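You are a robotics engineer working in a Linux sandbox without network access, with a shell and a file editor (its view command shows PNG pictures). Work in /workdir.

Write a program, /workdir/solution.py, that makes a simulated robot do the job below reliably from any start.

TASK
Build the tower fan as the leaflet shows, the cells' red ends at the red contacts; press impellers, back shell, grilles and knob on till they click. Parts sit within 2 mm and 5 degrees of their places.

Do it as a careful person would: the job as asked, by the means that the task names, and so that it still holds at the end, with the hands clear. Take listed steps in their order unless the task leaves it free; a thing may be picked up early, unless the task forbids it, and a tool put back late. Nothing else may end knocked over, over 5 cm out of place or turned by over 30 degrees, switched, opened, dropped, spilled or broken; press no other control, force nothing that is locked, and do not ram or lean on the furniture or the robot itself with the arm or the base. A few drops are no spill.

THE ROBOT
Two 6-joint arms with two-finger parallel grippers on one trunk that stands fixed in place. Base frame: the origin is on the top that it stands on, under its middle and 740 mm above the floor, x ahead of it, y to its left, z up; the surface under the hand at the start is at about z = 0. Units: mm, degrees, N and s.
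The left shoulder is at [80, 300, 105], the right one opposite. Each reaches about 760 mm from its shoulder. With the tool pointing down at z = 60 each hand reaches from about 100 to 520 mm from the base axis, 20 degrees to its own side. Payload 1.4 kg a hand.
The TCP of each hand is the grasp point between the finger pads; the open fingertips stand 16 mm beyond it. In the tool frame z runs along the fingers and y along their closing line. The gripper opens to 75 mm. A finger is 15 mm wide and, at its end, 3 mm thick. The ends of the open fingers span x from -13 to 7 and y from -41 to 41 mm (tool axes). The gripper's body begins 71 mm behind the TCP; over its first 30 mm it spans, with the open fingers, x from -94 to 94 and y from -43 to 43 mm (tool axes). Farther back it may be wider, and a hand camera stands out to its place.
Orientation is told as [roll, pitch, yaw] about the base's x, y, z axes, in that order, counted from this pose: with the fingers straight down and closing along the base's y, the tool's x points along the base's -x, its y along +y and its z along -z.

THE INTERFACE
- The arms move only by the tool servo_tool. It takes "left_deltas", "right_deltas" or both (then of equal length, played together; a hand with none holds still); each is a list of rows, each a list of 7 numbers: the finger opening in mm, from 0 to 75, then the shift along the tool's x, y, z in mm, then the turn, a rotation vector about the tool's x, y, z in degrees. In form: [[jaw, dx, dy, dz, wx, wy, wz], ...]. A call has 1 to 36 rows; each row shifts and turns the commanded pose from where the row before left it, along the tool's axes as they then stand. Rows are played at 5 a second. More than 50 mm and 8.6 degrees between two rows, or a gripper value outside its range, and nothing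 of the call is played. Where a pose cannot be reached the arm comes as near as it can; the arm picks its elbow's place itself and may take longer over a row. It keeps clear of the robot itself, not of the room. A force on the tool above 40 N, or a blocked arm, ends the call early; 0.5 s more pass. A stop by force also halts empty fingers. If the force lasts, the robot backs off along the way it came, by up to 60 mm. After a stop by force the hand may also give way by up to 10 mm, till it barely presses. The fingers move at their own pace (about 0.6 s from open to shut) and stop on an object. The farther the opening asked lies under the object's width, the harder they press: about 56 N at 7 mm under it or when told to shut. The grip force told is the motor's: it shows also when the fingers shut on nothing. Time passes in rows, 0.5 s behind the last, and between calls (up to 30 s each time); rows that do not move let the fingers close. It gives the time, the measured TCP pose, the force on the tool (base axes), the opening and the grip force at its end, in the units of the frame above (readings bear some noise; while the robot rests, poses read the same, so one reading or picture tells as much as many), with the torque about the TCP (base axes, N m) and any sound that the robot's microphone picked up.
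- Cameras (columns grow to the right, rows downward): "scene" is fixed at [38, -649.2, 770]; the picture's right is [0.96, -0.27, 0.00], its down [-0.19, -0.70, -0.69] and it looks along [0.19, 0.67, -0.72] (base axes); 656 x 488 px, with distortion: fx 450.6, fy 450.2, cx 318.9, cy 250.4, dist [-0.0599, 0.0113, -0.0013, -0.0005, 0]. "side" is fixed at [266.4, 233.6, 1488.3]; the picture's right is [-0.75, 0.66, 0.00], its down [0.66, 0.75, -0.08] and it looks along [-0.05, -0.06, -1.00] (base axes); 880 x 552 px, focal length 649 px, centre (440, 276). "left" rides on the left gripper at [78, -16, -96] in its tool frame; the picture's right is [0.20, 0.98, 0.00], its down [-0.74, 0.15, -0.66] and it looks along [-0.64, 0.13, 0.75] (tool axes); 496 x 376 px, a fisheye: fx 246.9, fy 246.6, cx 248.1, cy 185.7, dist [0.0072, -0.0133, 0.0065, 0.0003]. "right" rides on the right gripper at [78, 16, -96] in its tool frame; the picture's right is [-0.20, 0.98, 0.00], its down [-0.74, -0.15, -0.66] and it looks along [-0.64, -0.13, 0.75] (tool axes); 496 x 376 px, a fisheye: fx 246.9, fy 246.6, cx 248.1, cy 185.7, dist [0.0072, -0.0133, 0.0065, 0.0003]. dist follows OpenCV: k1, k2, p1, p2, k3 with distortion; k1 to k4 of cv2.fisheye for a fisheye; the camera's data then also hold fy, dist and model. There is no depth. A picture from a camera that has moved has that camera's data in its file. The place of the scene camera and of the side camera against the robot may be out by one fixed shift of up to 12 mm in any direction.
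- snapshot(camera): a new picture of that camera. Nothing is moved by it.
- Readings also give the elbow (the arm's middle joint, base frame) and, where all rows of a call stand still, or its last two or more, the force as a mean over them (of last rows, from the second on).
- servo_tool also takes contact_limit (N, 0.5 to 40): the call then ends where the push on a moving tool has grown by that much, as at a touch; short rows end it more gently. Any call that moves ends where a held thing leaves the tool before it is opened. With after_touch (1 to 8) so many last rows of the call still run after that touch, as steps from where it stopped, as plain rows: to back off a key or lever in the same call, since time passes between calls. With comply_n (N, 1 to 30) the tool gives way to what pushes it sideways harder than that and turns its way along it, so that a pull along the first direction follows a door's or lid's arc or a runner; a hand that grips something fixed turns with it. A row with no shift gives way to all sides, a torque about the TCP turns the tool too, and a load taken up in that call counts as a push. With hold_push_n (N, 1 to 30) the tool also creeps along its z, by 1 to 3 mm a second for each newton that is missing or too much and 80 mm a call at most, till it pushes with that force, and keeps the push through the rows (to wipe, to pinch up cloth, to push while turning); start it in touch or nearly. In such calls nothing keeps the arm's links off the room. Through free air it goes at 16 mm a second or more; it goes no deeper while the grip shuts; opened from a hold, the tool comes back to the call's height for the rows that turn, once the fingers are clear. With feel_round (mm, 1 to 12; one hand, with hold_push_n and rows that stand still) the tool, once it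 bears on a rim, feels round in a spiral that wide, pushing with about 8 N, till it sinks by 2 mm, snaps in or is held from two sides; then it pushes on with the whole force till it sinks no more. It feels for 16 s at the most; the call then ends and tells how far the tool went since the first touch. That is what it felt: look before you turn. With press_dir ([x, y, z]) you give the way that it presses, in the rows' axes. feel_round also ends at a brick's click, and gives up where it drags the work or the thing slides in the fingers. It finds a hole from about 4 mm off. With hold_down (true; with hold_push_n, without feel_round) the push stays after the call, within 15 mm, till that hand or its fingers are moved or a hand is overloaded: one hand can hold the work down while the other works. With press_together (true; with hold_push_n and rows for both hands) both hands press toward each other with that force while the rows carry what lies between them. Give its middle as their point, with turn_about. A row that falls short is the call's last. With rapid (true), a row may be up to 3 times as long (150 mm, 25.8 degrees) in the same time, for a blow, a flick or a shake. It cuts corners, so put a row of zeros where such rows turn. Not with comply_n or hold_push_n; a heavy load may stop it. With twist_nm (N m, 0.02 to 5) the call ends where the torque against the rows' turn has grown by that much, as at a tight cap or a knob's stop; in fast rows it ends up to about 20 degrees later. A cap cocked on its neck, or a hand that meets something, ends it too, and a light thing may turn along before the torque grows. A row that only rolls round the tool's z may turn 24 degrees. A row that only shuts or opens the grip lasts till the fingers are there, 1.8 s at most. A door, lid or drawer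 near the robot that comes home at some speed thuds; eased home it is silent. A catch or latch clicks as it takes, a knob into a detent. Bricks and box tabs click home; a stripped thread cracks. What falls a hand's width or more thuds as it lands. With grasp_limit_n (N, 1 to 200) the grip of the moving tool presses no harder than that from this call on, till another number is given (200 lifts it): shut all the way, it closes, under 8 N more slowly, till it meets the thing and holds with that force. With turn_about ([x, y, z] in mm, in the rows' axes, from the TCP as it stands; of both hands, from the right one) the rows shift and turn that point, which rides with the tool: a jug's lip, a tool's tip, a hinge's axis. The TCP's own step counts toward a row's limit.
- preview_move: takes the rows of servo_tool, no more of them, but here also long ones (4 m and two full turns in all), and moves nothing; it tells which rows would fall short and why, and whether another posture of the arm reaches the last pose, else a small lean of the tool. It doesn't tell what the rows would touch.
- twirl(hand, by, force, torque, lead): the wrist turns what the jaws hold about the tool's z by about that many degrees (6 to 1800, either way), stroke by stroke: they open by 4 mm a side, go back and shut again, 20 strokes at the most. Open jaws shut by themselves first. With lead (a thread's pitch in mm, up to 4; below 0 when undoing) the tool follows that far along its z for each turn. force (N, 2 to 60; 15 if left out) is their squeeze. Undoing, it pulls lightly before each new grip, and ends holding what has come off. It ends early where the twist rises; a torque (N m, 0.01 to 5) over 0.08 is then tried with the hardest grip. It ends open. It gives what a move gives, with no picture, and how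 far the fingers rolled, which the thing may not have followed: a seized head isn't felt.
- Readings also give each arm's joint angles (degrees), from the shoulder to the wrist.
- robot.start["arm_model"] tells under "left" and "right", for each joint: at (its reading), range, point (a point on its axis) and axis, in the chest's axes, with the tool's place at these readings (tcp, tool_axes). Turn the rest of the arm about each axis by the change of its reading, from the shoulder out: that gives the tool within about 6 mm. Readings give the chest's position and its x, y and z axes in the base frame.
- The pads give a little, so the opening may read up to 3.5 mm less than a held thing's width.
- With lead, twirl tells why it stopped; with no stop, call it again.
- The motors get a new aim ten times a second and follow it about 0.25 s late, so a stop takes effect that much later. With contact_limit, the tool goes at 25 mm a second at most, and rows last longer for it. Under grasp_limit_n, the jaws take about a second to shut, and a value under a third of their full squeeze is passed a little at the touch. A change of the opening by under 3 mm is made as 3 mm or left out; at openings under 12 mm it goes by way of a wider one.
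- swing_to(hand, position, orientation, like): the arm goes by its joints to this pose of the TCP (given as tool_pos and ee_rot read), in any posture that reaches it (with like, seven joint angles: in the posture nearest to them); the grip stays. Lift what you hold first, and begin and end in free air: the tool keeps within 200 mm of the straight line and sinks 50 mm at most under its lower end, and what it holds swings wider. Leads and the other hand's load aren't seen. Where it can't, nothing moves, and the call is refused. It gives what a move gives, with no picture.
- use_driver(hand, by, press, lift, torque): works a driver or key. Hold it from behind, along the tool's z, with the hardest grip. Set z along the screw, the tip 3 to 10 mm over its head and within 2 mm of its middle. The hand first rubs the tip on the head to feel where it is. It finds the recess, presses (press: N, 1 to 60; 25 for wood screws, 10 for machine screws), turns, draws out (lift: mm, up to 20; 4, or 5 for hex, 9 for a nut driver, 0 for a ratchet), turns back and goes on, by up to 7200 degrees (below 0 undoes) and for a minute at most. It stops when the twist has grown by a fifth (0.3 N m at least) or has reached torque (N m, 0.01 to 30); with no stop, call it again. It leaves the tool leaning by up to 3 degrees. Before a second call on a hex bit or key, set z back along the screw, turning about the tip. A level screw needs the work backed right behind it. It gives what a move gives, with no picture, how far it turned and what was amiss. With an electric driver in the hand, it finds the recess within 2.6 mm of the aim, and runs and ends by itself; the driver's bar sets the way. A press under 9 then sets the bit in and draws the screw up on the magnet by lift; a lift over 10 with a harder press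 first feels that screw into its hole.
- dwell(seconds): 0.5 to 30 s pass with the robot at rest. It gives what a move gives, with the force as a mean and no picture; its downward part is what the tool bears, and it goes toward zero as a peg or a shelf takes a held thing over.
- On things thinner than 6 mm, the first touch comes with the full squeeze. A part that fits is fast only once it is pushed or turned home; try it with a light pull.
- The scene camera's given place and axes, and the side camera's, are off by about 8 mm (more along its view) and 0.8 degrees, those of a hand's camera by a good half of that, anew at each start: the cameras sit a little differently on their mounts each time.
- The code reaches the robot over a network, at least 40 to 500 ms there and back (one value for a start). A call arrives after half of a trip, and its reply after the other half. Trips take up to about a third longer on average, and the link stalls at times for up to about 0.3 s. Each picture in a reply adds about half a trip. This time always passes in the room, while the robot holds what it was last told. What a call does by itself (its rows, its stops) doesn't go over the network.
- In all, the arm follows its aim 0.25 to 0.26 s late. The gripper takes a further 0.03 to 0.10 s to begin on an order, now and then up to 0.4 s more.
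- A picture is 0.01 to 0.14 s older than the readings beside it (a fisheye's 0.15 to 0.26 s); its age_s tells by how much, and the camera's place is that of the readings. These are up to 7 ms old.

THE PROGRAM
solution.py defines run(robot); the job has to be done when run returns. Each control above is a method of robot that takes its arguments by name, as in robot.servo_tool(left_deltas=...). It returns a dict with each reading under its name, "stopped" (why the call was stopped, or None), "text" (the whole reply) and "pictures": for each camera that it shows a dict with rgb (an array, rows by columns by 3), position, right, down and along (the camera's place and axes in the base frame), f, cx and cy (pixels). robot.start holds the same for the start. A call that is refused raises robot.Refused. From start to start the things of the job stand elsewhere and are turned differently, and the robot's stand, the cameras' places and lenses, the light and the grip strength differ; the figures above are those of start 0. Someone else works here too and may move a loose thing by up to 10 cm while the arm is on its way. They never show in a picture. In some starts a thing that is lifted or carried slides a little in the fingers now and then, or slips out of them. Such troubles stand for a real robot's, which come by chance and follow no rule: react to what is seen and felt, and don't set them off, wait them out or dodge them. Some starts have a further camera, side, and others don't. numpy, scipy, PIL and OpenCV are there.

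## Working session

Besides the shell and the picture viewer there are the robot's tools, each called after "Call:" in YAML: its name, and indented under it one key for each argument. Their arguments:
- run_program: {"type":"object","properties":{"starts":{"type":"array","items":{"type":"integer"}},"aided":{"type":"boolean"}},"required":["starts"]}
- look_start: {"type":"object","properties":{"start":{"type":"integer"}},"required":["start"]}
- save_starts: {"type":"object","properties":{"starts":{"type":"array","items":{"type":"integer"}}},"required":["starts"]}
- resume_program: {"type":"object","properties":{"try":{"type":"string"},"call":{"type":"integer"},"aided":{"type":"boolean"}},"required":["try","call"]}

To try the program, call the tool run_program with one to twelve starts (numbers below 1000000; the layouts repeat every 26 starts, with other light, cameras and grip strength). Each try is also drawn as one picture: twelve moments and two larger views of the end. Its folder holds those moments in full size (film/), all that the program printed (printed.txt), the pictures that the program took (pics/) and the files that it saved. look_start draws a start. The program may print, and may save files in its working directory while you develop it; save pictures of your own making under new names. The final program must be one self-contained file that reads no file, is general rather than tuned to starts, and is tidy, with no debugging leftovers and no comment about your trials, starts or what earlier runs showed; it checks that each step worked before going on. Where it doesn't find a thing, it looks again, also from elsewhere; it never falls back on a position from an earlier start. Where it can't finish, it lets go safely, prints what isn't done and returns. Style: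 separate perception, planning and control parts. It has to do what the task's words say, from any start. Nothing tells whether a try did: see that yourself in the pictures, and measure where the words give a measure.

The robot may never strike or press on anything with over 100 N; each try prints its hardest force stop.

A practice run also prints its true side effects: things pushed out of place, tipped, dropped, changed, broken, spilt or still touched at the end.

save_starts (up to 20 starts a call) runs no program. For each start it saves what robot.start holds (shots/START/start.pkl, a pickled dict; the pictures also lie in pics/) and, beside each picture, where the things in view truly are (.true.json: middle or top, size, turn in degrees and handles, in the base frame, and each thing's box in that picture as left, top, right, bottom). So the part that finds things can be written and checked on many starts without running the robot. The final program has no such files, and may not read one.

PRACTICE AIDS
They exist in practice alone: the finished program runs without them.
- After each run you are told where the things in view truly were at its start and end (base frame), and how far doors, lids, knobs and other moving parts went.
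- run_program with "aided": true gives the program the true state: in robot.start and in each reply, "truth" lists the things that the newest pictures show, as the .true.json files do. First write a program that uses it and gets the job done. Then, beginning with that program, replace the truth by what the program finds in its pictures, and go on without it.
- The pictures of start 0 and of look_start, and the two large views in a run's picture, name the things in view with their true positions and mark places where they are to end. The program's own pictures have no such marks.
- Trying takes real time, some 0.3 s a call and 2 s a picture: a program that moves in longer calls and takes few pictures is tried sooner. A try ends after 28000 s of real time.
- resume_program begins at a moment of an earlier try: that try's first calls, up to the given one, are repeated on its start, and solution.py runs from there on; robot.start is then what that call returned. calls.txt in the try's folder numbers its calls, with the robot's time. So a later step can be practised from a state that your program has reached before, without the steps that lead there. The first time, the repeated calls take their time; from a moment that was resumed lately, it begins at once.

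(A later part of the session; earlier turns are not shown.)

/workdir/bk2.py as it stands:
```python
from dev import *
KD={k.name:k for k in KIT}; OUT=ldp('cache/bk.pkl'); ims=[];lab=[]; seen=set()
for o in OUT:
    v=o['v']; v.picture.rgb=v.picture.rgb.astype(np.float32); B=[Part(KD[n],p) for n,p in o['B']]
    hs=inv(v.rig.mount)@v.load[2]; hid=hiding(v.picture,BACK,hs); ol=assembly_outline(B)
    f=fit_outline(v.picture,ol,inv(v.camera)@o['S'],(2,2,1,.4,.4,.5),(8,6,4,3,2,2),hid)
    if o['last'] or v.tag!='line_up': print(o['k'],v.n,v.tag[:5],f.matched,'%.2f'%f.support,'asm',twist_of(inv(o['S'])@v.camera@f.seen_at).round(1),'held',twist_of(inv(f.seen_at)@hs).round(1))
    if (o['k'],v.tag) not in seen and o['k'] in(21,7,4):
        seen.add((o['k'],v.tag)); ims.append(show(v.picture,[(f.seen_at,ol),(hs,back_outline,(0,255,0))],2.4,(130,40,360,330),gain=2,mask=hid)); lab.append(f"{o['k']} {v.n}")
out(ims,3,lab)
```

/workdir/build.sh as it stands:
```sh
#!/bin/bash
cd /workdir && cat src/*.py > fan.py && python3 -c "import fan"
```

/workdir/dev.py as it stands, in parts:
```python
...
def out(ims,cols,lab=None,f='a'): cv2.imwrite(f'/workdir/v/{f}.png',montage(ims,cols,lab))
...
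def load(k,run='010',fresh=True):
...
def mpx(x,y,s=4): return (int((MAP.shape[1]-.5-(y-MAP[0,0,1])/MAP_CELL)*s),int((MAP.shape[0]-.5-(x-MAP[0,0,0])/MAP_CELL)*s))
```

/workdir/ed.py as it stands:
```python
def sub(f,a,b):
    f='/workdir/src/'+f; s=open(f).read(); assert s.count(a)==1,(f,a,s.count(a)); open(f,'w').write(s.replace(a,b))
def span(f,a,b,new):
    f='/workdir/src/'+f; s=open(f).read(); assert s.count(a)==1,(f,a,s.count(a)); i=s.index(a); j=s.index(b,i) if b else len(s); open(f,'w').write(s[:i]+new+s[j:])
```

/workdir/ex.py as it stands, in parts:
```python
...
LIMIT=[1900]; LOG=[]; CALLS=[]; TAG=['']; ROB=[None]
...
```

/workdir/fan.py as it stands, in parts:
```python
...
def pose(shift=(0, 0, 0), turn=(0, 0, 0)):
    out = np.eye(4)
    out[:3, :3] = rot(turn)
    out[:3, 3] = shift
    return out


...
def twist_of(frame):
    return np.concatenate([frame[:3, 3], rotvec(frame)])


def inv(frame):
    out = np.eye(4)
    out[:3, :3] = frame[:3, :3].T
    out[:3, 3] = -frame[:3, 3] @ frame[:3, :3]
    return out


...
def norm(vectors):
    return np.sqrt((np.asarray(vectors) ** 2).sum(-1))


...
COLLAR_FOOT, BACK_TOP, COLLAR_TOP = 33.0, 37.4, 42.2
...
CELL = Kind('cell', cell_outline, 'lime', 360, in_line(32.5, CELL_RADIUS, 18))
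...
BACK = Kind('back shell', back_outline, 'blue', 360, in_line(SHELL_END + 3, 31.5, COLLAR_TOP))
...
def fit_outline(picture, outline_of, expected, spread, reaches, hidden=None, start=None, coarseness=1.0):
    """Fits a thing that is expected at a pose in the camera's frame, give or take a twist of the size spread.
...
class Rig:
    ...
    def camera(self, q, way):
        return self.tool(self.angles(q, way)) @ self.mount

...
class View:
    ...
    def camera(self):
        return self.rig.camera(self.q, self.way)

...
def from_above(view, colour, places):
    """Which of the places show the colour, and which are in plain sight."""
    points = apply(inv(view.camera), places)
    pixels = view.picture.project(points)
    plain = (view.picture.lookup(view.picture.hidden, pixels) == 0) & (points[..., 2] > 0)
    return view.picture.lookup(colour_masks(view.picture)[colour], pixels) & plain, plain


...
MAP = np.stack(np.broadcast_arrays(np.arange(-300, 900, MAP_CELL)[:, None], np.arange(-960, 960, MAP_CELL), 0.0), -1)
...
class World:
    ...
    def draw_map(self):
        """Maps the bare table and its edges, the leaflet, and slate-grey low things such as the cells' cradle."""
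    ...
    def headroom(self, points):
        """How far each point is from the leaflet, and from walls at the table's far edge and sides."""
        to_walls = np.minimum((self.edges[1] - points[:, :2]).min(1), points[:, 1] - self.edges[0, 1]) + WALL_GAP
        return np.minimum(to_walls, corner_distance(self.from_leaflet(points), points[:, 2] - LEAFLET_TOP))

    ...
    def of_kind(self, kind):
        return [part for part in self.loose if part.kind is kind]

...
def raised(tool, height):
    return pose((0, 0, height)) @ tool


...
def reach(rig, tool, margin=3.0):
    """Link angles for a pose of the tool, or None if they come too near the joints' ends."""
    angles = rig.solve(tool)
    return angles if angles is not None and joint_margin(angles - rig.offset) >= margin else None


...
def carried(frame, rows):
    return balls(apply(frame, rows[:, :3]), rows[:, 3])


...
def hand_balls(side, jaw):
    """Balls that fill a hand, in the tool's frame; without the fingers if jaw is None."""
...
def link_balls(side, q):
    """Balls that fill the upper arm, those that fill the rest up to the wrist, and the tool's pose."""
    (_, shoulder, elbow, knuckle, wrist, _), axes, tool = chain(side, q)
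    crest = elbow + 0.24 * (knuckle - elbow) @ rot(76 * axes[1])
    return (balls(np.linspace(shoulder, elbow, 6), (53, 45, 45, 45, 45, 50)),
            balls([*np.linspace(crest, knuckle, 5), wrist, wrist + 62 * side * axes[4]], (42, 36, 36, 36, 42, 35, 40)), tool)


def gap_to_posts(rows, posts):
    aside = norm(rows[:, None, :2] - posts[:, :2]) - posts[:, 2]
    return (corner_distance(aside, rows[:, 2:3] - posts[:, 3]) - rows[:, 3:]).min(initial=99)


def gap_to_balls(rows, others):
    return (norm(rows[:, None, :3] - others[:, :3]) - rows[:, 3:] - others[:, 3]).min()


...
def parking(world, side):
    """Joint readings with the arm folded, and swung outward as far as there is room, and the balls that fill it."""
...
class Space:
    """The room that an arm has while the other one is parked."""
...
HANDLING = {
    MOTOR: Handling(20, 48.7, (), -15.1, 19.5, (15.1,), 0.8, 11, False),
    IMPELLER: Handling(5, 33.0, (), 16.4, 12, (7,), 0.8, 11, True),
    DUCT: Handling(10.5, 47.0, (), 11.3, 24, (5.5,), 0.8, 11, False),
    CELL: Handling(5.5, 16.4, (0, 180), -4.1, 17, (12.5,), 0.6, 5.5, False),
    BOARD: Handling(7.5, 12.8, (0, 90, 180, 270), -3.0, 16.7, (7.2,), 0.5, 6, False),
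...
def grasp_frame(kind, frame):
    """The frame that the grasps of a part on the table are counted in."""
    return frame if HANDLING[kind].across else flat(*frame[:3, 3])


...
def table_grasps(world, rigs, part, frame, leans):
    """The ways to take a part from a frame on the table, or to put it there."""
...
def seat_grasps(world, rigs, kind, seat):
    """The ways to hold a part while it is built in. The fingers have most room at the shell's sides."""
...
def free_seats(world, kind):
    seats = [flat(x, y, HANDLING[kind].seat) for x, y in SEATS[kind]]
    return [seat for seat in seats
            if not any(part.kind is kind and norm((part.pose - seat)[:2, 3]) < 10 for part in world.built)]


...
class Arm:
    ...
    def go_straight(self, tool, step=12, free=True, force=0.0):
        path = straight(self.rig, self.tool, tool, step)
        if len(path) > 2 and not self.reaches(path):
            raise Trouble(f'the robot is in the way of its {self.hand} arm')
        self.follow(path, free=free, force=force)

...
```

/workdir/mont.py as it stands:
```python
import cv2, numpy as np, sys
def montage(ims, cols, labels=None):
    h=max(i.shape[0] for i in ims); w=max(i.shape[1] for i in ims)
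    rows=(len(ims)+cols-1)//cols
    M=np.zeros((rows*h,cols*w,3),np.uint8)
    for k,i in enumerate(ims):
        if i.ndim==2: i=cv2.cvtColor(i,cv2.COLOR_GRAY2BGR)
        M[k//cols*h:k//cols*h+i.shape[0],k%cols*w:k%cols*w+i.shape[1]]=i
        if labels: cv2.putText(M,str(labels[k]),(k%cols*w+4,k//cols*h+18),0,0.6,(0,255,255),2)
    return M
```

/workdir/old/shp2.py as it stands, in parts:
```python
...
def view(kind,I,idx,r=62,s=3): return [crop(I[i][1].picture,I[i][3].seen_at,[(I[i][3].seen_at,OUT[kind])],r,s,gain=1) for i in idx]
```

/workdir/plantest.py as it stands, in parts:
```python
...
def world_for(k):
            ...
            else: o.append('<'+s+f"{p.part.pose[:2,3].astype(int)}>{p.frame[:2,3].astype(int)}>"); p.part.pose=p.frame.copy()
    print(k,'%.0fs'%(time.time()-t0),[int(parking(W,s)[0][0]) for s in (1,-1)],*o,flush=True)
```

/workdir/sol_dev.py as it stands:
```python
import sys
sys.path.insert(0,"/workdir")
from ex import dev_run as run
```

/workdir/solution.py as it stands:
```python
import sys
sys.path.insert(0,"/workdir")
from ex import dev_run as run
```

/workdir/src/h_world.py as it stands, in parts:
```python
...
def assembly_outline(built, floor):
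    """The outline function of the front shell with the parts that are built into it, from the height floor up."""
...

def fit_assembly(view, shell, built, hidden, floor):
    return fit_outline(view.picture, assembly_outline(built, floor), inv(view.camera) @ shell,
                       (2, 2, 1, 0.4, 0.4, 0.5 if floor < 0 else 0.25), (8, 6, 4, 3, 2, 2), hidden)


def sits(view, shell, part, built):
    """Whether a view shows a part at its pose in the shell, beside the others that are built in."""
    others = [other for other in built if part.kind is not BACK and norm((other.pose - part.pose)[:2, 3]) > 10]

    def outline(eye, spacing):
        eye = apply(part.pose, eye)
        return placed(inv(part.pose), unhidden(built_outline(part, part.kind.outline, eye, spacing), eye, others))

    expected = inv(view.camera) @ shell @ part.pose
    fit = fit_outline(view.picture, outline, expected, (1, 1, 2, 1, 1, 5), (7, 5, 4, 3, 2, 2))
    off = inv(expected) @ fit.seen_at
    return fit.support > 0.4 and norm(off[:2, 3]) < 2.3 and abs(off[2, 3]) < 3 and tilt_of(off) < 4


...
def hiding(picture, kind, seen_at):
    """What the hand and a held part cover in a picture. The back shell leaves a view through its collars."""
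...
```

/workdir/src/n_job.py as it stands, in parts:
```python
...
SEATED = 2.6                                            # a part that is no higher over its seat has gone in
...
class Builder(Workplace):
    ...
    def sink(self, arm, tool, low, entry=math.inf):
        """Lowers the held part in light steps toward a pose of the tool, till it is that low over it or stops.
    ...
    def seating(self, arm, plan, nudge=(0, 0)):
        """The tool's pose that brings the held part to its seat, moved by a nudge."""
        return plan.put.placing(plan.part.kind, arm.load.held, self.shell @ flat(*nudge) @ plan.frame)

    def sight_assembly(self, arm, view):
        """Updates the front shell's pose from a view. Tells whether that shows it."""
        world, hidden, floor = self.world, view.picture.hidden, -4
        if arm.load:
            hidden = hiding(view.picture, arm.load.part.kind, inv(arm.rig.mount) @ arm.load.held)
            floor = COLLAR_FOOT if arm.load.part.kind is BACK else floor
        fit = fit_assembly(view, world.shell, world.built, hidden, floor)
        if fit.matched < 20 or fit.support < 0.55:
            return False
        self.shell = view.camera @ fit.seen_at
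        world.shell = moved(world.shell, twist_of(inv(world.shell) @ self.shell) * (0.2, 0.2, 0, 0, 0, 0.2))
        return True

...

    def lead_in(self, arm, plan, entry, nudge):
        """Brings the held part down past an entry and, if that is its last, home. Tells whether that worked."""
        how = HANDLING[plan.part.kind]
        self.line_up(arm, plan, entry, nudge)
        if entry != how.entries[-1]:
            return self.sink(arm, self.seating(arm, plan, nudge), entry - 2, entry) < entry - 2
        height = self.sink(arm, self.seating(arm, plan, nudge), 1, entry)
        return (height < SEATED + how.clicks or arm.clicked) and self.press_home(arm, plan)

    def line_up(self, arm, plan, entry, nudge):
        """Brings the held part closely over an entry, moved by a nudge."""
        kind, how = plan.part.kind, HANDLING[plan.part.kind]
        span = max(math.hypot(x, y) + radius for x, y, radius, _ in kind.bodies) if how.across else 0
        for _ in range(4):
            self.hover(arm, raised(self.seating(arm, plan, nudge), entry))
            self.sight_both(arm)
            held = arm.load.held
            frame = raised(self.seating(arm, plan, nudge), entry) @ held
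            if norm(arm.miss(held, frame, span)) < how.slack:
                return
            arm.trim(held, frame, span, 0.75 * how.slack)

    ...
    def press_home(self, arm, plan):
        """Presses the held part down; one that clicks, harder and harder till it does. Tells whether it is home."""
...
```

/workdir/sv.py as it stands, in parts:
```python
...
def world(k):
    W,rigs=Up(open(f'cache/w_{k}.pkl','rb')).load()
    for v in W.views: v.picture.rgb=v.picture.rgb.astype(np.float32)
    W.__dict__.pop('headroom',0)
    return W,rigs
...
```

```bash
cd /workdir && export OMP_NUM_THREADS=1 && python3 - <<'E'
from ed import *
span('n_job.py','    def lead_in(','    def line_up(','''    def lead_in(self, arm, plan, entry, nudge):
        """Brings the held part down past an entry and, if that is its last, home. Tells whether that worked."""
        how = HANDLING[plan.part.kind]
        self.line_up(arm, plan, entry, nudge)
        tool = self.seating(arm, plan, nudge)
        if entry == how.entries[-1]:
            height = self.sink(arm, tool, 1, entry)
            worked = (height < SEATED + how.clicks or arm.clicked) and self.press_home(arm, plan)
        else:
            height = self.sink(arm, tool, entry - 2, entry)
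            worked = height < entry - 2
        if not worked:
            arm.go_straight(raised(tool, max(entry + 8.5, height + 5)), 6, False)
        return worked

''')
E
./build.sh; sed -i 's/ol=assembly_outline(B)/ol=assembly_outline(B,33)/; s/f=fit_outline(v.picture,ol,inv(v.camera)@o\[.S.\],(2,2,1,.4,.4,.5),(8,6,4,3,2,2),hid)/f=fit_assembly(v,o["S"],B,hid,33)/' bk2.py; python3 bk2.py | cut -c1-150
```

```text
16 819 line_ 112 0.66 asm [-0.3  1.3  0.4  0.1 -0.2 -0.1] held [ 1.8  0.7 18.1  0.1 -0.2 -0.1]
16 833 press 164 0.71 asm [ 0.1  0.3  0.3 -0.1 -0.3 -0.1] held [ 0.2  0.3  4.  -0.1  0.4 -0.3]
16 843 line_ 107 0.66 asm [-0.2  0.9  0.   0.  -0.1  0. ] held [ 2.   0.9 18.9  0.   0.3  0. ]
16 852 press 141 0.84 asm [ 2.1  0.5 -0.4 -0.1 -0.2 -0.3] held [-0.4 -0.1  1.2 -0.1  0.   0.1]
21 829 line_ 88 0.54 asm [ 2.2 -0.1  0.5  0.1 -0.1 -0.1] held [-0.9  0.4 17.9  0.3 -0.1  0. ]
21 846 line_ 95 0.58 asm [ 1.5 -0.4  0.3 -0.   0.1 -0. ] held [ 0.3  0.6 18.2  0.7 -0.8  0. ]
21 862 line_ 87 0.55 asm [ 1.7 -0.3  0.4 -0.  -0.   0. ] held [-1.3  1.  17.2  0.6  0.3 -0.2]
21 874 line_ 92 0.57 asm [ 1.4 -0.1  0.3 -0.  -0.1  0.1] held [-0.4  2.  19.   0.8 -0.3 -0.1]
21 883 press 132 0.84 asm [ 3.  -1.1  0.  -0.  -0.4 -0.1] held [-0.4  0.6  1.3  0.  -0.1 -0.2]
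24 812 line_ 95 0.62 asm [-0.5 -0.5 -0.2 -0.  -0.   0. ] held [-0.6  1.3 18.1 -0.  -0.1 -0. ]
24 821 press 128 0.91 asm [ 0.2 -0.5 -1.  -0.  -0.2  0.1] held [ 0.2 -0.   1.  -0.5 -0.3 -0.1]
22 630 line_ 130 0.81 asm [-0.3  0.2 -0.3 -0.  -0.2  0. ] held [-0.4  0.3 17.9  0.4  0.2 -0.3]
22 640 press 137 0.92 asm [ 1.3 -0.1 -0.  -0.1 -0.2 -0.1] held [ 0.2 -0.   0.7 -0.2 -0.4 -0. ]
7 722 line_ 170 0.77 asm [ 2.6 -0.3  0.6  0.  -0.3  0.1] held [ 0.   1.5 15.4 -0.1  0.1 -0.4]
7 733 line_ 161 0.73 asm [ 2.3  0.3  0.2  0.  -0.2 -0. ] held [ 0.4  1.1 17.  -0.2  0.5 -0.2]
7 746 press 196 0.94 asm [ 2.6  0.3 -0.3 -0.  -0.1 -0.3] held [ 2.2  0.2  1.1 -0.  -0.2 -0.1]
7 754 line_ 147 0.70 asm [ 2.7  0.4  0.1  0.1 -0.1 -0.1] held [-1.8  0.8 17.5 -0.2  0.7 -0.1]
7 766 line_ 151 0.71 asm [ 2.9  1.   0.1  0.1 -0.1 -0.1] held [-1.1  1.2 16.9  0.2  0.1 -0.1]
7 776 line_ 147 0.71 asm [ 2.2  0.2  0.4  0.  -0.2  0. ] held [-0.8  1.4 20.4 -0.2  0.5 -0.1]
7 789 line_ 150 0.71 asm [ 2.8  0.2  0.2 -0.  -0.1  0. ] held [ 1.2  2.7 18.2  0.5 -0.6 -0.1]
7 804 press 210 0.95 asm [ 1.2  0.1 -0.5  0.  -0.4  0. ] held [ 4.4  1.6  3.  -0.1 -0.2 -0. ]
7 810 line_ 165 0.75 asm [ 1.6 -0.   0.1  0.  -0.4 -0. ] held [-0.6  0.4 16.7 -0.7  0.8  0. ]
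7 821 line_ 156 0.73 asm [ 2.7 -0.   0.3  0.  -0.4  0.2] held [ 0.8  1.6 19.2  0.3 -0.5 -0.3]
7 840 line_ 153 0.74 asm [ 1.1  0.1 -0.2 -0.  -0.3  0.1] held [-0.4  2.6 19.8  0.5  1.1 -0.3]
7 851 press 151 0.93 asm [ 1.5  1.2 -0.5  0.  -0.2 -0.3] held [ 0.1  0.1  1.8 -0.3 -0.2  0. ]
15 624 line_ 120 0.66 asm [-1.4 -0.4  0.5 -0.  -0.3 -0. ] held [ 0.8  0.9 13.9  0.3 -0.4  0. ]
15 635 line_ 114 0.71 asm [-1.4  0.  -0.   0.  -0.3  0.1] held [ 2.5 -0.  16.7 -0.2  0.5 -0.1]
15 648 line_ 110 0.71 asm [-2.2  0.2 -0.3  0.1 -0.2 -0.1] held [ 1.3  0.5 19.  -0.   0.6  0. ]
15 658 press 137 0.86 asm [ 1.3 -0.5  0.1 -0.  -0.1 -0.2] held [-1.1 -0.2  1.1 -0.4  0.   0.2]
1 715 line_ 162 0.72 asm [ 0.1  0.9  0.4 -0.  -0.1 -0. ] held [-0.8  2.  18.7  1.4 -0.4  0.3]
1 727 press 165 0.96 asm [-1.2  0.5 -0.8  0.1  0.1  0.1] held [ 0.1  0.2  1.4 -0.3  0.3  0.1]
18 1043 line_ 109 0.70 asm [ 0.6  1.6  0.6  0.  -0.3  0. ] held [ 0.9 -0.5 19.8  0.8  0.9  0. ]
18 1056 line_ 129 0.83 asm [-0.2  1.3  0.4  0.  -0.2  0.1] held [ 2.  -1.  17.1  0.1  0.2 -0.2]
4 688 line_ 96 0.57 asm [-2.9 -0.4 -0.5  0.  -0.2  0. ] held [ 0.6  0.3 16.7 -0.2  0.1 -0.1]
4 698 press 124 0.86 asm [-1.4 -0.9 -0.3  0.1 -0.2  0.1] held [ 0.5 -0.   1.  -0.4 -0.1 -0.1]
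```

```bash
cd /workdir && export OMP_NUM_THREADS=1 && python3 - <<'E'
from ed import *
sub('n_job.py',"""        world, hidden, floor = self.world, view.picture.hidden, -4
        if arm.load:
            hidden = hiding(view.picture, arm.load.part.kind, inv(arm.rig.mount) @ arm.load.held)
            floor = COLLAR_FOOT if arm.load.part.kind is BACK else floor
        fit = fit_assembly(view, world.shell, world.built, hidden, floor)
        if fit.matched < 20 or fit.support < 0.55:
            return False
""","""        world, hidden, covered = self.world, view.picture.hidden, False
        if arm.load:
            hidden = hiding(view.picture, arm.load.part.kind, inv(arm.rig.mount) @ arm.load.held)
            covered = arm.load.part.kind is BACK
        fit = fit_assembly(view, world.shell, world.built, hidden, covered)
        if fit.matched < 20 or fit.support < (0.45 if covered else 0.6):
            return False
""")
span('h_world.py','def fit_assembly','def sits','''def fit_assembly(view, shell, built, hidden, covered):
    """A fit of the assembly near its known pose. If the back shell covers it, only the ducts' tops count."""
    return fit_outline(view.picture, assembly_outline(built, COLLAR_FOOT if covered else -4), inv(view.camera) @ shell,
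                       (2, 2, 1, 0.4, 0.4, 0.25 if covered else 0.5), (8, 6, 4, 3, 2, 2), hidden)


''')
s=open('plantest.py').read().replace("[int(parking","'cl',len(W.clutter),[int(parking"); open('plantest.py','w').write(s)
E
./build.sh; (timeout 570 python3 plantest.py 0 > pt0.txt 2>&1 &) ; timeout 570 python3 plantest.py 1 > pt1.txt 2>&1; sleep 5; cat pt0.txt pt1.txt | sort -n | cut -c1-330
```

```text
0 51s cl 22 [-60, -30] <celL10,10/32[538 389]>[164 112]> <boaR20,21[ 468 -158]>[164  32]> <knoR21,20[ 396 -222]>[116  96]>
1 31s cl 12 [-50, -60] celL2,20[352 201] <bacR20,19[345  -4]>[ 260 -464]>
2 53s cl 48 [-60, -30] <impL-3,11/32[618 383]>[372 272]> griR16,16/16[ 424 -206] <knoR19,21[ 508 -176]>[148 112]>
3 45s cl 52 [-60, -30] impL16,15/16[478 191] impL16,15/16[546 420] <boaR20,21[ 448 -192]>[164 -32]> <knoR21,21[ 265 -206]>[116  64]>
4 43s cl 22 [-60, -60] <boaR9,17/-8[ 106 -177]>[ 212 -432]> boaR15,14/16[ 212 -432] <knoR20,21[ 462 -298]>[116  48]>
5 43s cl 0 [-60, -30] <knoR12,21[ 118 -190]>[164  64]>
6 87s cl 53 [-10, -60] <motL21,21[307 214]>[116 -80]> <motL18,21[486 211]>[116  16]> <impL-2,21[ 44 152]>[116  16]> <ducL8,11/32[ 170 -268]>[164 -80]> celL3,16/16[453 117] griR16,15/16[ 528 -480]
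7 86s cl 60 [-10, -60] <motL21,21[255 241]>[164 -96]> <motL21,21[469 173]>[164 -96]> <impL21,21[383 259]>[164 -80]> <celL7,12/-8r-20[587  72]>[164 -80]> <griR11,14/24[ 548 -510]>[ 308 -464]>
8 29s cl 49 [-60, -60] impL16,16/16[307 233] celL16,15/16[541 317] boaL15,15/16[462  42] knoR16,12/16[ 277 -255]
9 52s cl 0 [-60, -30] <impL14,14/24[586 342]>[276 432]> ducR16,16/16[ 525 -277] <boaL10,13/24[464 -55]>[180 464]> <knoR21,21[ 290 -210]>[148 112]>
10 45s cl 34 [-60, 0] impL14,15/16[403 696] celL5,14/16r20[558 530] griR16,16/16[ 428 -161] <griR13,14/24[539 -97]>[132 112]> <knoR21,21[ 244 -220]>[164 -32]>
11 56s cl 49 [-10, -60] <motL21,21[237 335]>[116  16]> <impL20,21[472 270]>[148  64]> <celL10,12/24r10[537  79]>[164  80]>
12 67s cl 15 [-30, -60] <motL21,21[213 275]>[164  64]> <impL21,21[367 269]>[180 -96]> <impL21,20[250 201]>[ 164 -112]>
13 39s cl 56 [-60, -30] griR16,15/16[ 548 -275] <knoR21,21[ 302 -207]>[164 -32]>
14 51s cl 0 [-60, -60] motL13,16/16[558 338] <motL7,17/-8[ 97 434]>[228 416]> <ducR8,8/40[ 603 -266]>[ 260 -352]> boaR15,15/16[ 381 -170] <knoR21,20[ 402 -341]>[116  96]>
15 47s cl 50 [-60, -60] <impL11,11/32[632 257]>[164 -16]> <bacL20,19[412  54]>[180 464]> <knoR21,21[ 321 -457]>[164 -32]>
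16 36s cl 45 [-60, 0] celL19,-14[412 537] griR16,16/16[ 374 -127]
17 37s cl 45 [-60, -60] motL16,16/16[292 320] celL4,20[534 316] boaR15,14/16[ 437 -358] <knoR21,21[ 470 -267]>[116  64]>
18 42s cl 49 [-60, 0] motL4,20[ 85 429] impL14,15/16[337 734] <boaR21,20[ 356 -141]>[148 112]> griR16,16/16[ 491 -150] <griR4,9/40[607 -63]>[164  64]> <knoR20,21[ 179 -226]>[164 -32]>
19 30s cl 18 [-60, -60] motL16,16/16[312 297] boaR15,15/16[ 471 -105]
20 36s cl 50 [-60, -60] motL16,16/16[465  19] boaR16,15/16[ 346 -511] <knoR21,21[ 414 -353]>[148 -16]>
21 33s cl 50 [-60, 0] <impL-16,14/-16[136 372]>[180 464]> celL7,14/16[495 507] griL15,15/16[ 367 -104] griR16,16/16[ 508 -153]
```

```bash
cd /workdir && export OMP_NUM_THREADS=1 && pgrep -af plantest; cat pt0.txt pt1.txt | sort -n | tail -4 | cut -c1-330
cat > cl.py <<'E'
from dev import *
import sv
ims=[];lab=[]
for k in (5,9,14,1,12,19,0,4):
    W,rigs=sv.world(k); W.draw_map()
    s=np.zeros((2,*MAP.shape[:2]))
    for v in W.views:
        a,b=from_above(v,'slate',MAP); s+=np.minimum(1,300/norm(MAP-v.camera[:3,3]))**3*[a,b]
    im=cv2.cvtColor((255*s[0]/(s[1]+1e-3)).astype(np.uint8)[::-1,::-1].copy(),cv2.COLOR_GRAY2BGR); im=cv2.resize(im,None,fx=2,fy=2,interpolation=0)
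    for x,y,r,t in W.clutter: cv2.circle(im,mpx(x,y,2),1,(0,0,255),-1)
    for p in W.of_kind(CELL): cv2.circle(im,mpx(*p.pose[:2,3],2),3,(0,255,0),1)
    ims.append(im); lab.append(str(k))
out(ims,3,lab)
E
python3 cl.py
```

```text
18 42s cl 49 [-60, 0] motL4,20[ 85 429] impL14,15/16[337 734] <boaR21,20[ 356 -141]>[148 112]> griR16,16/16[ 491 -150] <griR4,9/40[607 -63]>[164  64]> <knoR20,21[ 179 -226]>[164 -32]>
19 30s cl 18 [-60, -60] motL16,16/16[312 297] boaR15,15/16[ 471 -105]
20 36s cl 50 [-60, -60] motL16,16/16[465  19] boaR16,15/16[ 346 -511] <knoR21,21[ 414 -353]>[148 -16]>
21 33s cl 50 [-60, 0] <impL-16,14/-16[136 372]>[180 464]> celL7,14/16[495 507] griL15,15/16[ 367 -104] griR16,16/16[ 508 -153]
```

View /workdir/v/a.png

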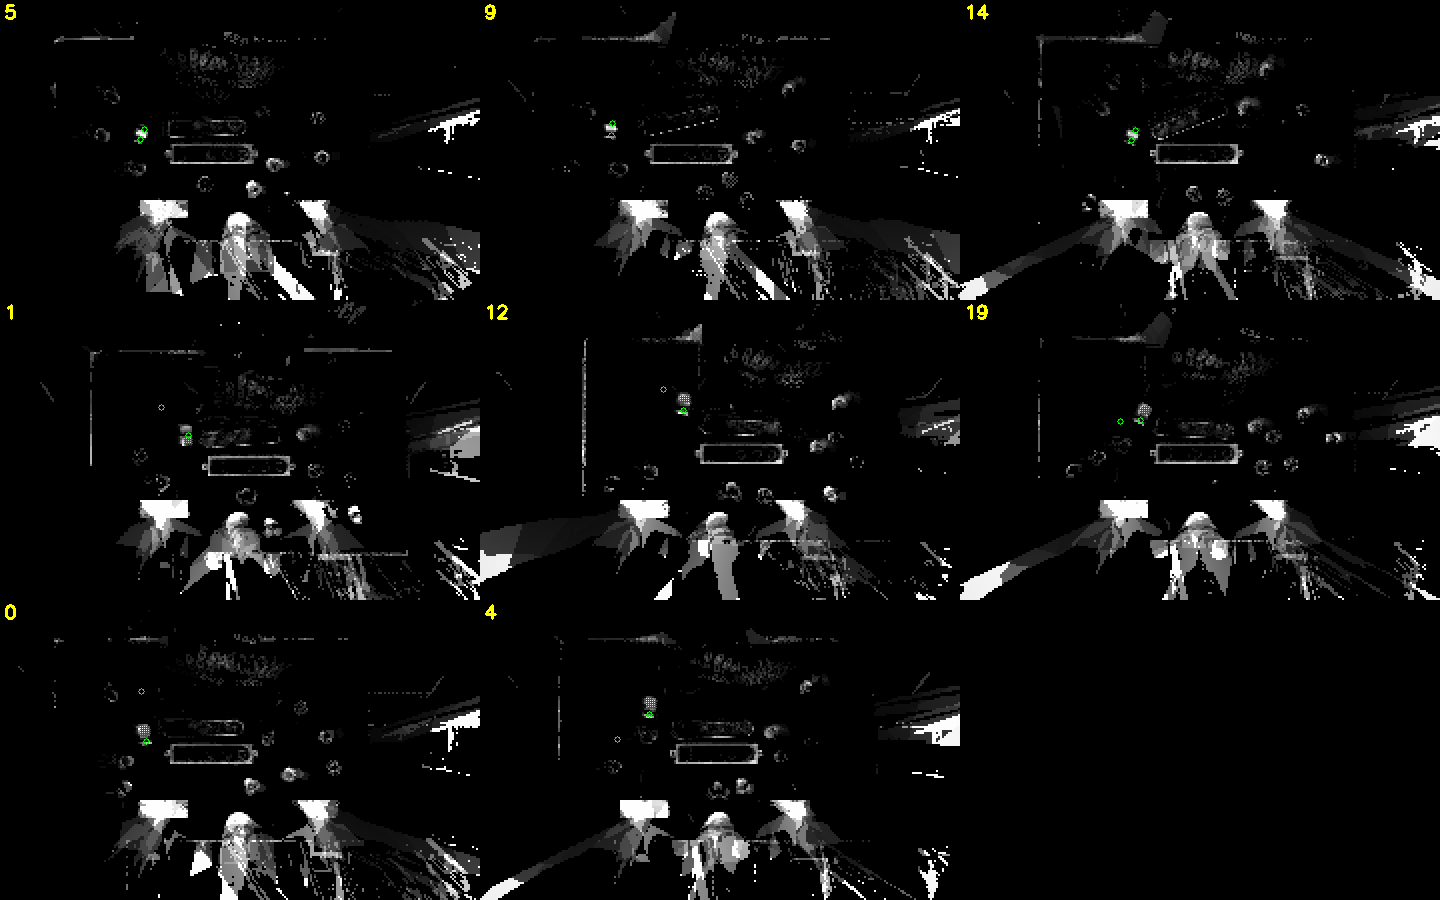

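```bash
cd /workdir && export OMP_NUM_THREADS=1 && (timeout 400 python3 plantest.py 22,23,24,25 > pt2.txt 2>&1 &); cat > why.py <<'E'
from plantest import *
def parts(space,angles,hand):
    rig=space.rig; o={}
    for nm,a in(('read',angles-rig.offset),('true',angles)):
        up,rest,tool=link_balls(rig.side,a); rows=carried(tool,hand)
        o[nm]=np.array([gap_to_balls(rows,up),gap_to_posts(rows,FIXTURES),gap_to_balls(np.vstack([rows,rest]),MAST),gap_to_balls(np.vstack([rows,rest]),space.robot[16:])]).round().tolist()
    *links,tool=link_balls(rig.side,angles)
    rows=np.vstack([carried(rig.base@tool@rig.fingers,hand),carried(rig.base,np.vstack(links)[2:])])
    o['posts']=round(gap_to_posts(rows,space.posts)); o['head']=round((space.world.headroom(rows[:,:3])-rows[:,3]).min()); return o
if __name__=='__main__':
    W,rigs=world_for(16); print(twist_of(W.shell),[parking(W,s)[0] for s in(1,-1)])
    for seat in free_seats(W,CELL):
        for g in sorted(seat_grasps(W,rigs,CELL,seat),key=lambda g:-g.ease)[:4]:
            T=g.tool(CELL,W.shell@seat); print(seat[:2,3],g.rig.side,g.yaw,g.lean,'%.0f'%g.ease,reach(g.rig,T).round(),parts(Space(W,g.rig),reach(g.rig,T),hand_balls(g.rig.side,None)))
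    W,rigs=world_for(21); p=min(W.of_kind(IMPELLER),key=lambda p:p.pose[0,3])
    W.loose=[q for q in W.loose if q.kind is not MOTOR]
    print([(q.kind.name,q.pose[:2,3].round()) for q in W.loose if norm((q.pose-p.pose)[:2,3])<150])
    for g in sorted(table_grasps(W,rigs,p,grasp_frame(IMPELLER,p.pose),TABLE_LEANS),key=lambda g:-g.ease)[:5]:
        T=g.tool(IMPELLER,grasp_frame(IMPELLER,p.pose)); print(g.rig.side,g.yaw,g.lean,'%.0f'%g.ease,reach(g.rig,T).round(),[parts(Space(W,g.rig,p),reach(g.rig,raised(T,h)),hand_balls(g.rig.side,53)) for h in (0,55)])
E
python3 why.py; grep -m3 -A8 "^IMPELLER.*\[13" runs/018_start21/notes.txt | cut -c1-150 | head -24
```

```text
[180.47 209.84  25.     0.     0.   -90.15] [array([-60., -12., 112.,  80.,  90.,   0.]), array([  0., -12., 112.,  80.,  90.,   0.])]
[-73.5 -15.5] 1 180 0 -14 [-13. -35. 148.  68.  90.  76.] {'read': [-2.0, 57.0, 213.0, 423.0], 'true': [5.0, 60.0, 212.0, 422.0], 'posts': 86, 'head': 229}
[-73.5 -15.5] 1 180 8 -21 [ -1. -36. 147.  69.  98.  89.] {'read': [-3.0, 56.0, 225.0, 412.0], 'true': [3.0, 60.0, 224.0, 408.0], 'posts': 84, 'head': 230}
[-73.5 -15.5] 1 180 16 -21 [ 11. -34. 146.  72. 105. 102.] {'read': [-2.0, 54.0, 214.0, 403.0], 'true': [3.0, 57.0, 212.0, 397.0], 'posts': 76, 'head': 230}
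[-73.5 -15.5] 1 0 0 -28 [ 28. -31. 146.  66.  90. -62.] {'read': [-5.0, 57.0, 205.0, 409.0], 'true': [2.0, 61.0, 204.0, 409.0], 'posts': 83, 'head': 233}
[-73.5  15.5] 1 0 0 20 [ 23. -23. 142.  62.  90. -67.] {'read': [24.0, 75.0, 223.0, 414.0], 'true': [32.0, 79.0, 223.0, 415.0], 'posts': 72, 'head': 204}
[-73.5  15.5] 1 180 0 19 [-11. -26. 144.  63.  90.  79.] {'read': [27.0, 73.0, 235.0, 422.0], 'true': [34.0, 79.0, 235.0, 420.0], 'posts': 73, 'head': 201}
[-73.5  15.5] 1 0 8 17 [ 14. -26. 143.  62.  82. -76.] {'read': [22.0, 73.0, 233.0, 448.0], 'true': [31.0, 78.0, 234.0, 444.0], 'posts': 72, 'head': 205}
[-73.5  15.5] 1 180 8 17 [ -1. -27. 143.  64.  98.  89.] {'read': [26.0, 74.0, 244.0, 410.0], 'true': [33.0, 79.0, 244.0, 406.0], 'posts': 71, 'head': 203}
[('impeller', array([ 48., 555.]))]
1 90 0 21 [-92.  10. 118.  52.  91.  -2.] [{'read': [82.0, 68.0, 365.0, 612.0], 'true': [77.0, 65.0, 367.0, 615.0], 'posts': 99, 'head': 145}, {'read': [80.0, 99.0, 340.0, 584.0], 'true': [75.0, 99.0, 343.0, 588.0], 'posts': 99, 'head': 145}]
1 105 0 21 [-95.  10. 118.  52.  91.  10.] [{'read': [92.0, 75.0, 362.0, 611.0], 'true': [86.0, 71.0, 365.0, 614.0], 'posts': 99, 'head': 147}, {'read': [91.0, 99.0, 338.0, 583.0], 'true': [85.0, 99.0, 341.0, 586.0], 'posts': 99, 'head': 147}]
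1 75 0 21 [-90.  10. 118.  52.  91. -15.] [{'read': [80.0, 68.0, 365.0, 611.0], 'true': [77.0, 66.0, 368.0, 614.0], 'posts': 99, 'head': 147}, {'read': [78.0, 99.0, 340.0, 583.0], 'true': [75.0, 99.0, 343.0, 587.0], 'posts': 99, 'head': 147}]
1 120 0 21 [-97.   9. 119.  52.  91.  23.] [{'read': [110.0, 88.0, 358.0, 607.0], 'true': [103.0, 84.0, 360.0, 610.0], 'posts': 99, 'head': 152}, {'read': [111.0, 99.0, 334.0, 579.0], 'true': [103.0, 99.0, 337.0, 583.0], 'posts': 99, 'head': 152}]
1 60 0 20 [-88.   9. 119.  52.  91. -28.] [{'read': [87.0, 75.0, 363.0, 608.0], 'true': [86.0, 73.0, 366.0, 611.0], 'posts': 99, 'head': 151}, {'read': [86.0, 99.0, 338.0, 580.0], 'true': [85.0, 99.0, 340.0, 583.0], 'posts': 99, 'head': 151}]
IMPELLER L [131.5 373.4 0.0] -> table [180.0 64.0] yaw 345 300 lean -16 roll 0 ease -12 ck 246 t 406
  seen [130.8 373.7 0.3] truth [2.9 -4.6 7.0] z[0.0, 15.0] tilt 0 yaw -46.0
  seen [130.7 373.4 0.7] truth [3.2 -4.4 7.0] z[0.0, 15.0] tilt 0 yaw -46.0
  PREVIEW 253 lower left hand would fall short: row 3, 4 (row 3: the arm would meet the robot's body; short by 3.0 mm and 0.0 degrees; no clear postur
PRINT Trying again: the robot is in the way of its left arm.
IMPELLER L [130.7 373.4 0.0] -> table [180.0 464.0] yaw 60 60 lean -24 roll 0 ease -22 ck 256 t 423
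  seen [130.2 373.0 0.2] truth [3.8 -4.5 7.0] z[0.0, 15.0] tilt 0 yaw -46.0
  seen [130.5 373.3 0.4] truth [3.3 -4.5 7.0] z[0.0, 15.0] tilt 0 yaw -46.0
  lower 2 [1.2 0.4 0.6] [0.7 -0.3 2.9]
   load 269 w 32.80 0.98 0.71 [-0.1 0.1 0.9 0.1 0.1 -0.4]
   load 272 w 32.80 0.99 0.73 [-0.1 0.0 0.6 -0.0 0.1 -1.0]
  sink 5 h -1.32 7.26 [1.5 0.2 -1.3 -0.0 -0.2 -0.0] [-0.1 0.8 10.8]
IMPELLER L [181.0 465.1 0.0] -> seat [-0.5 0.0] yaw 60 0 lean 0 roll 0 ease 20 ck 284 t 461
  seen [180.2 465.0 0.2] truth [1.9 -5.3 7.0] z[0.0, 15.0] tilt 0 yaw -47.0
```

```bash
cd /workdir && sleep 100; cat pt2.txt | cut -c1-300; cp sol_dev.py solution.py
```

```text
22 32s cl 54 [-60, 0] <motL-31,11/32[601 495]>[308 448]> ducL1,20[157 249] <boaR20,21[ 314 -180]>[180  16]> <griR21,20[ 246 -242]>[260 -32]>
23 52s cl 47 [-30, -60] <impL21,21[481 320]>[164  32]> <impL20,21[494 246]>[164  32]> <celL12,14/16r-10[525 141]>[164  48]>
```

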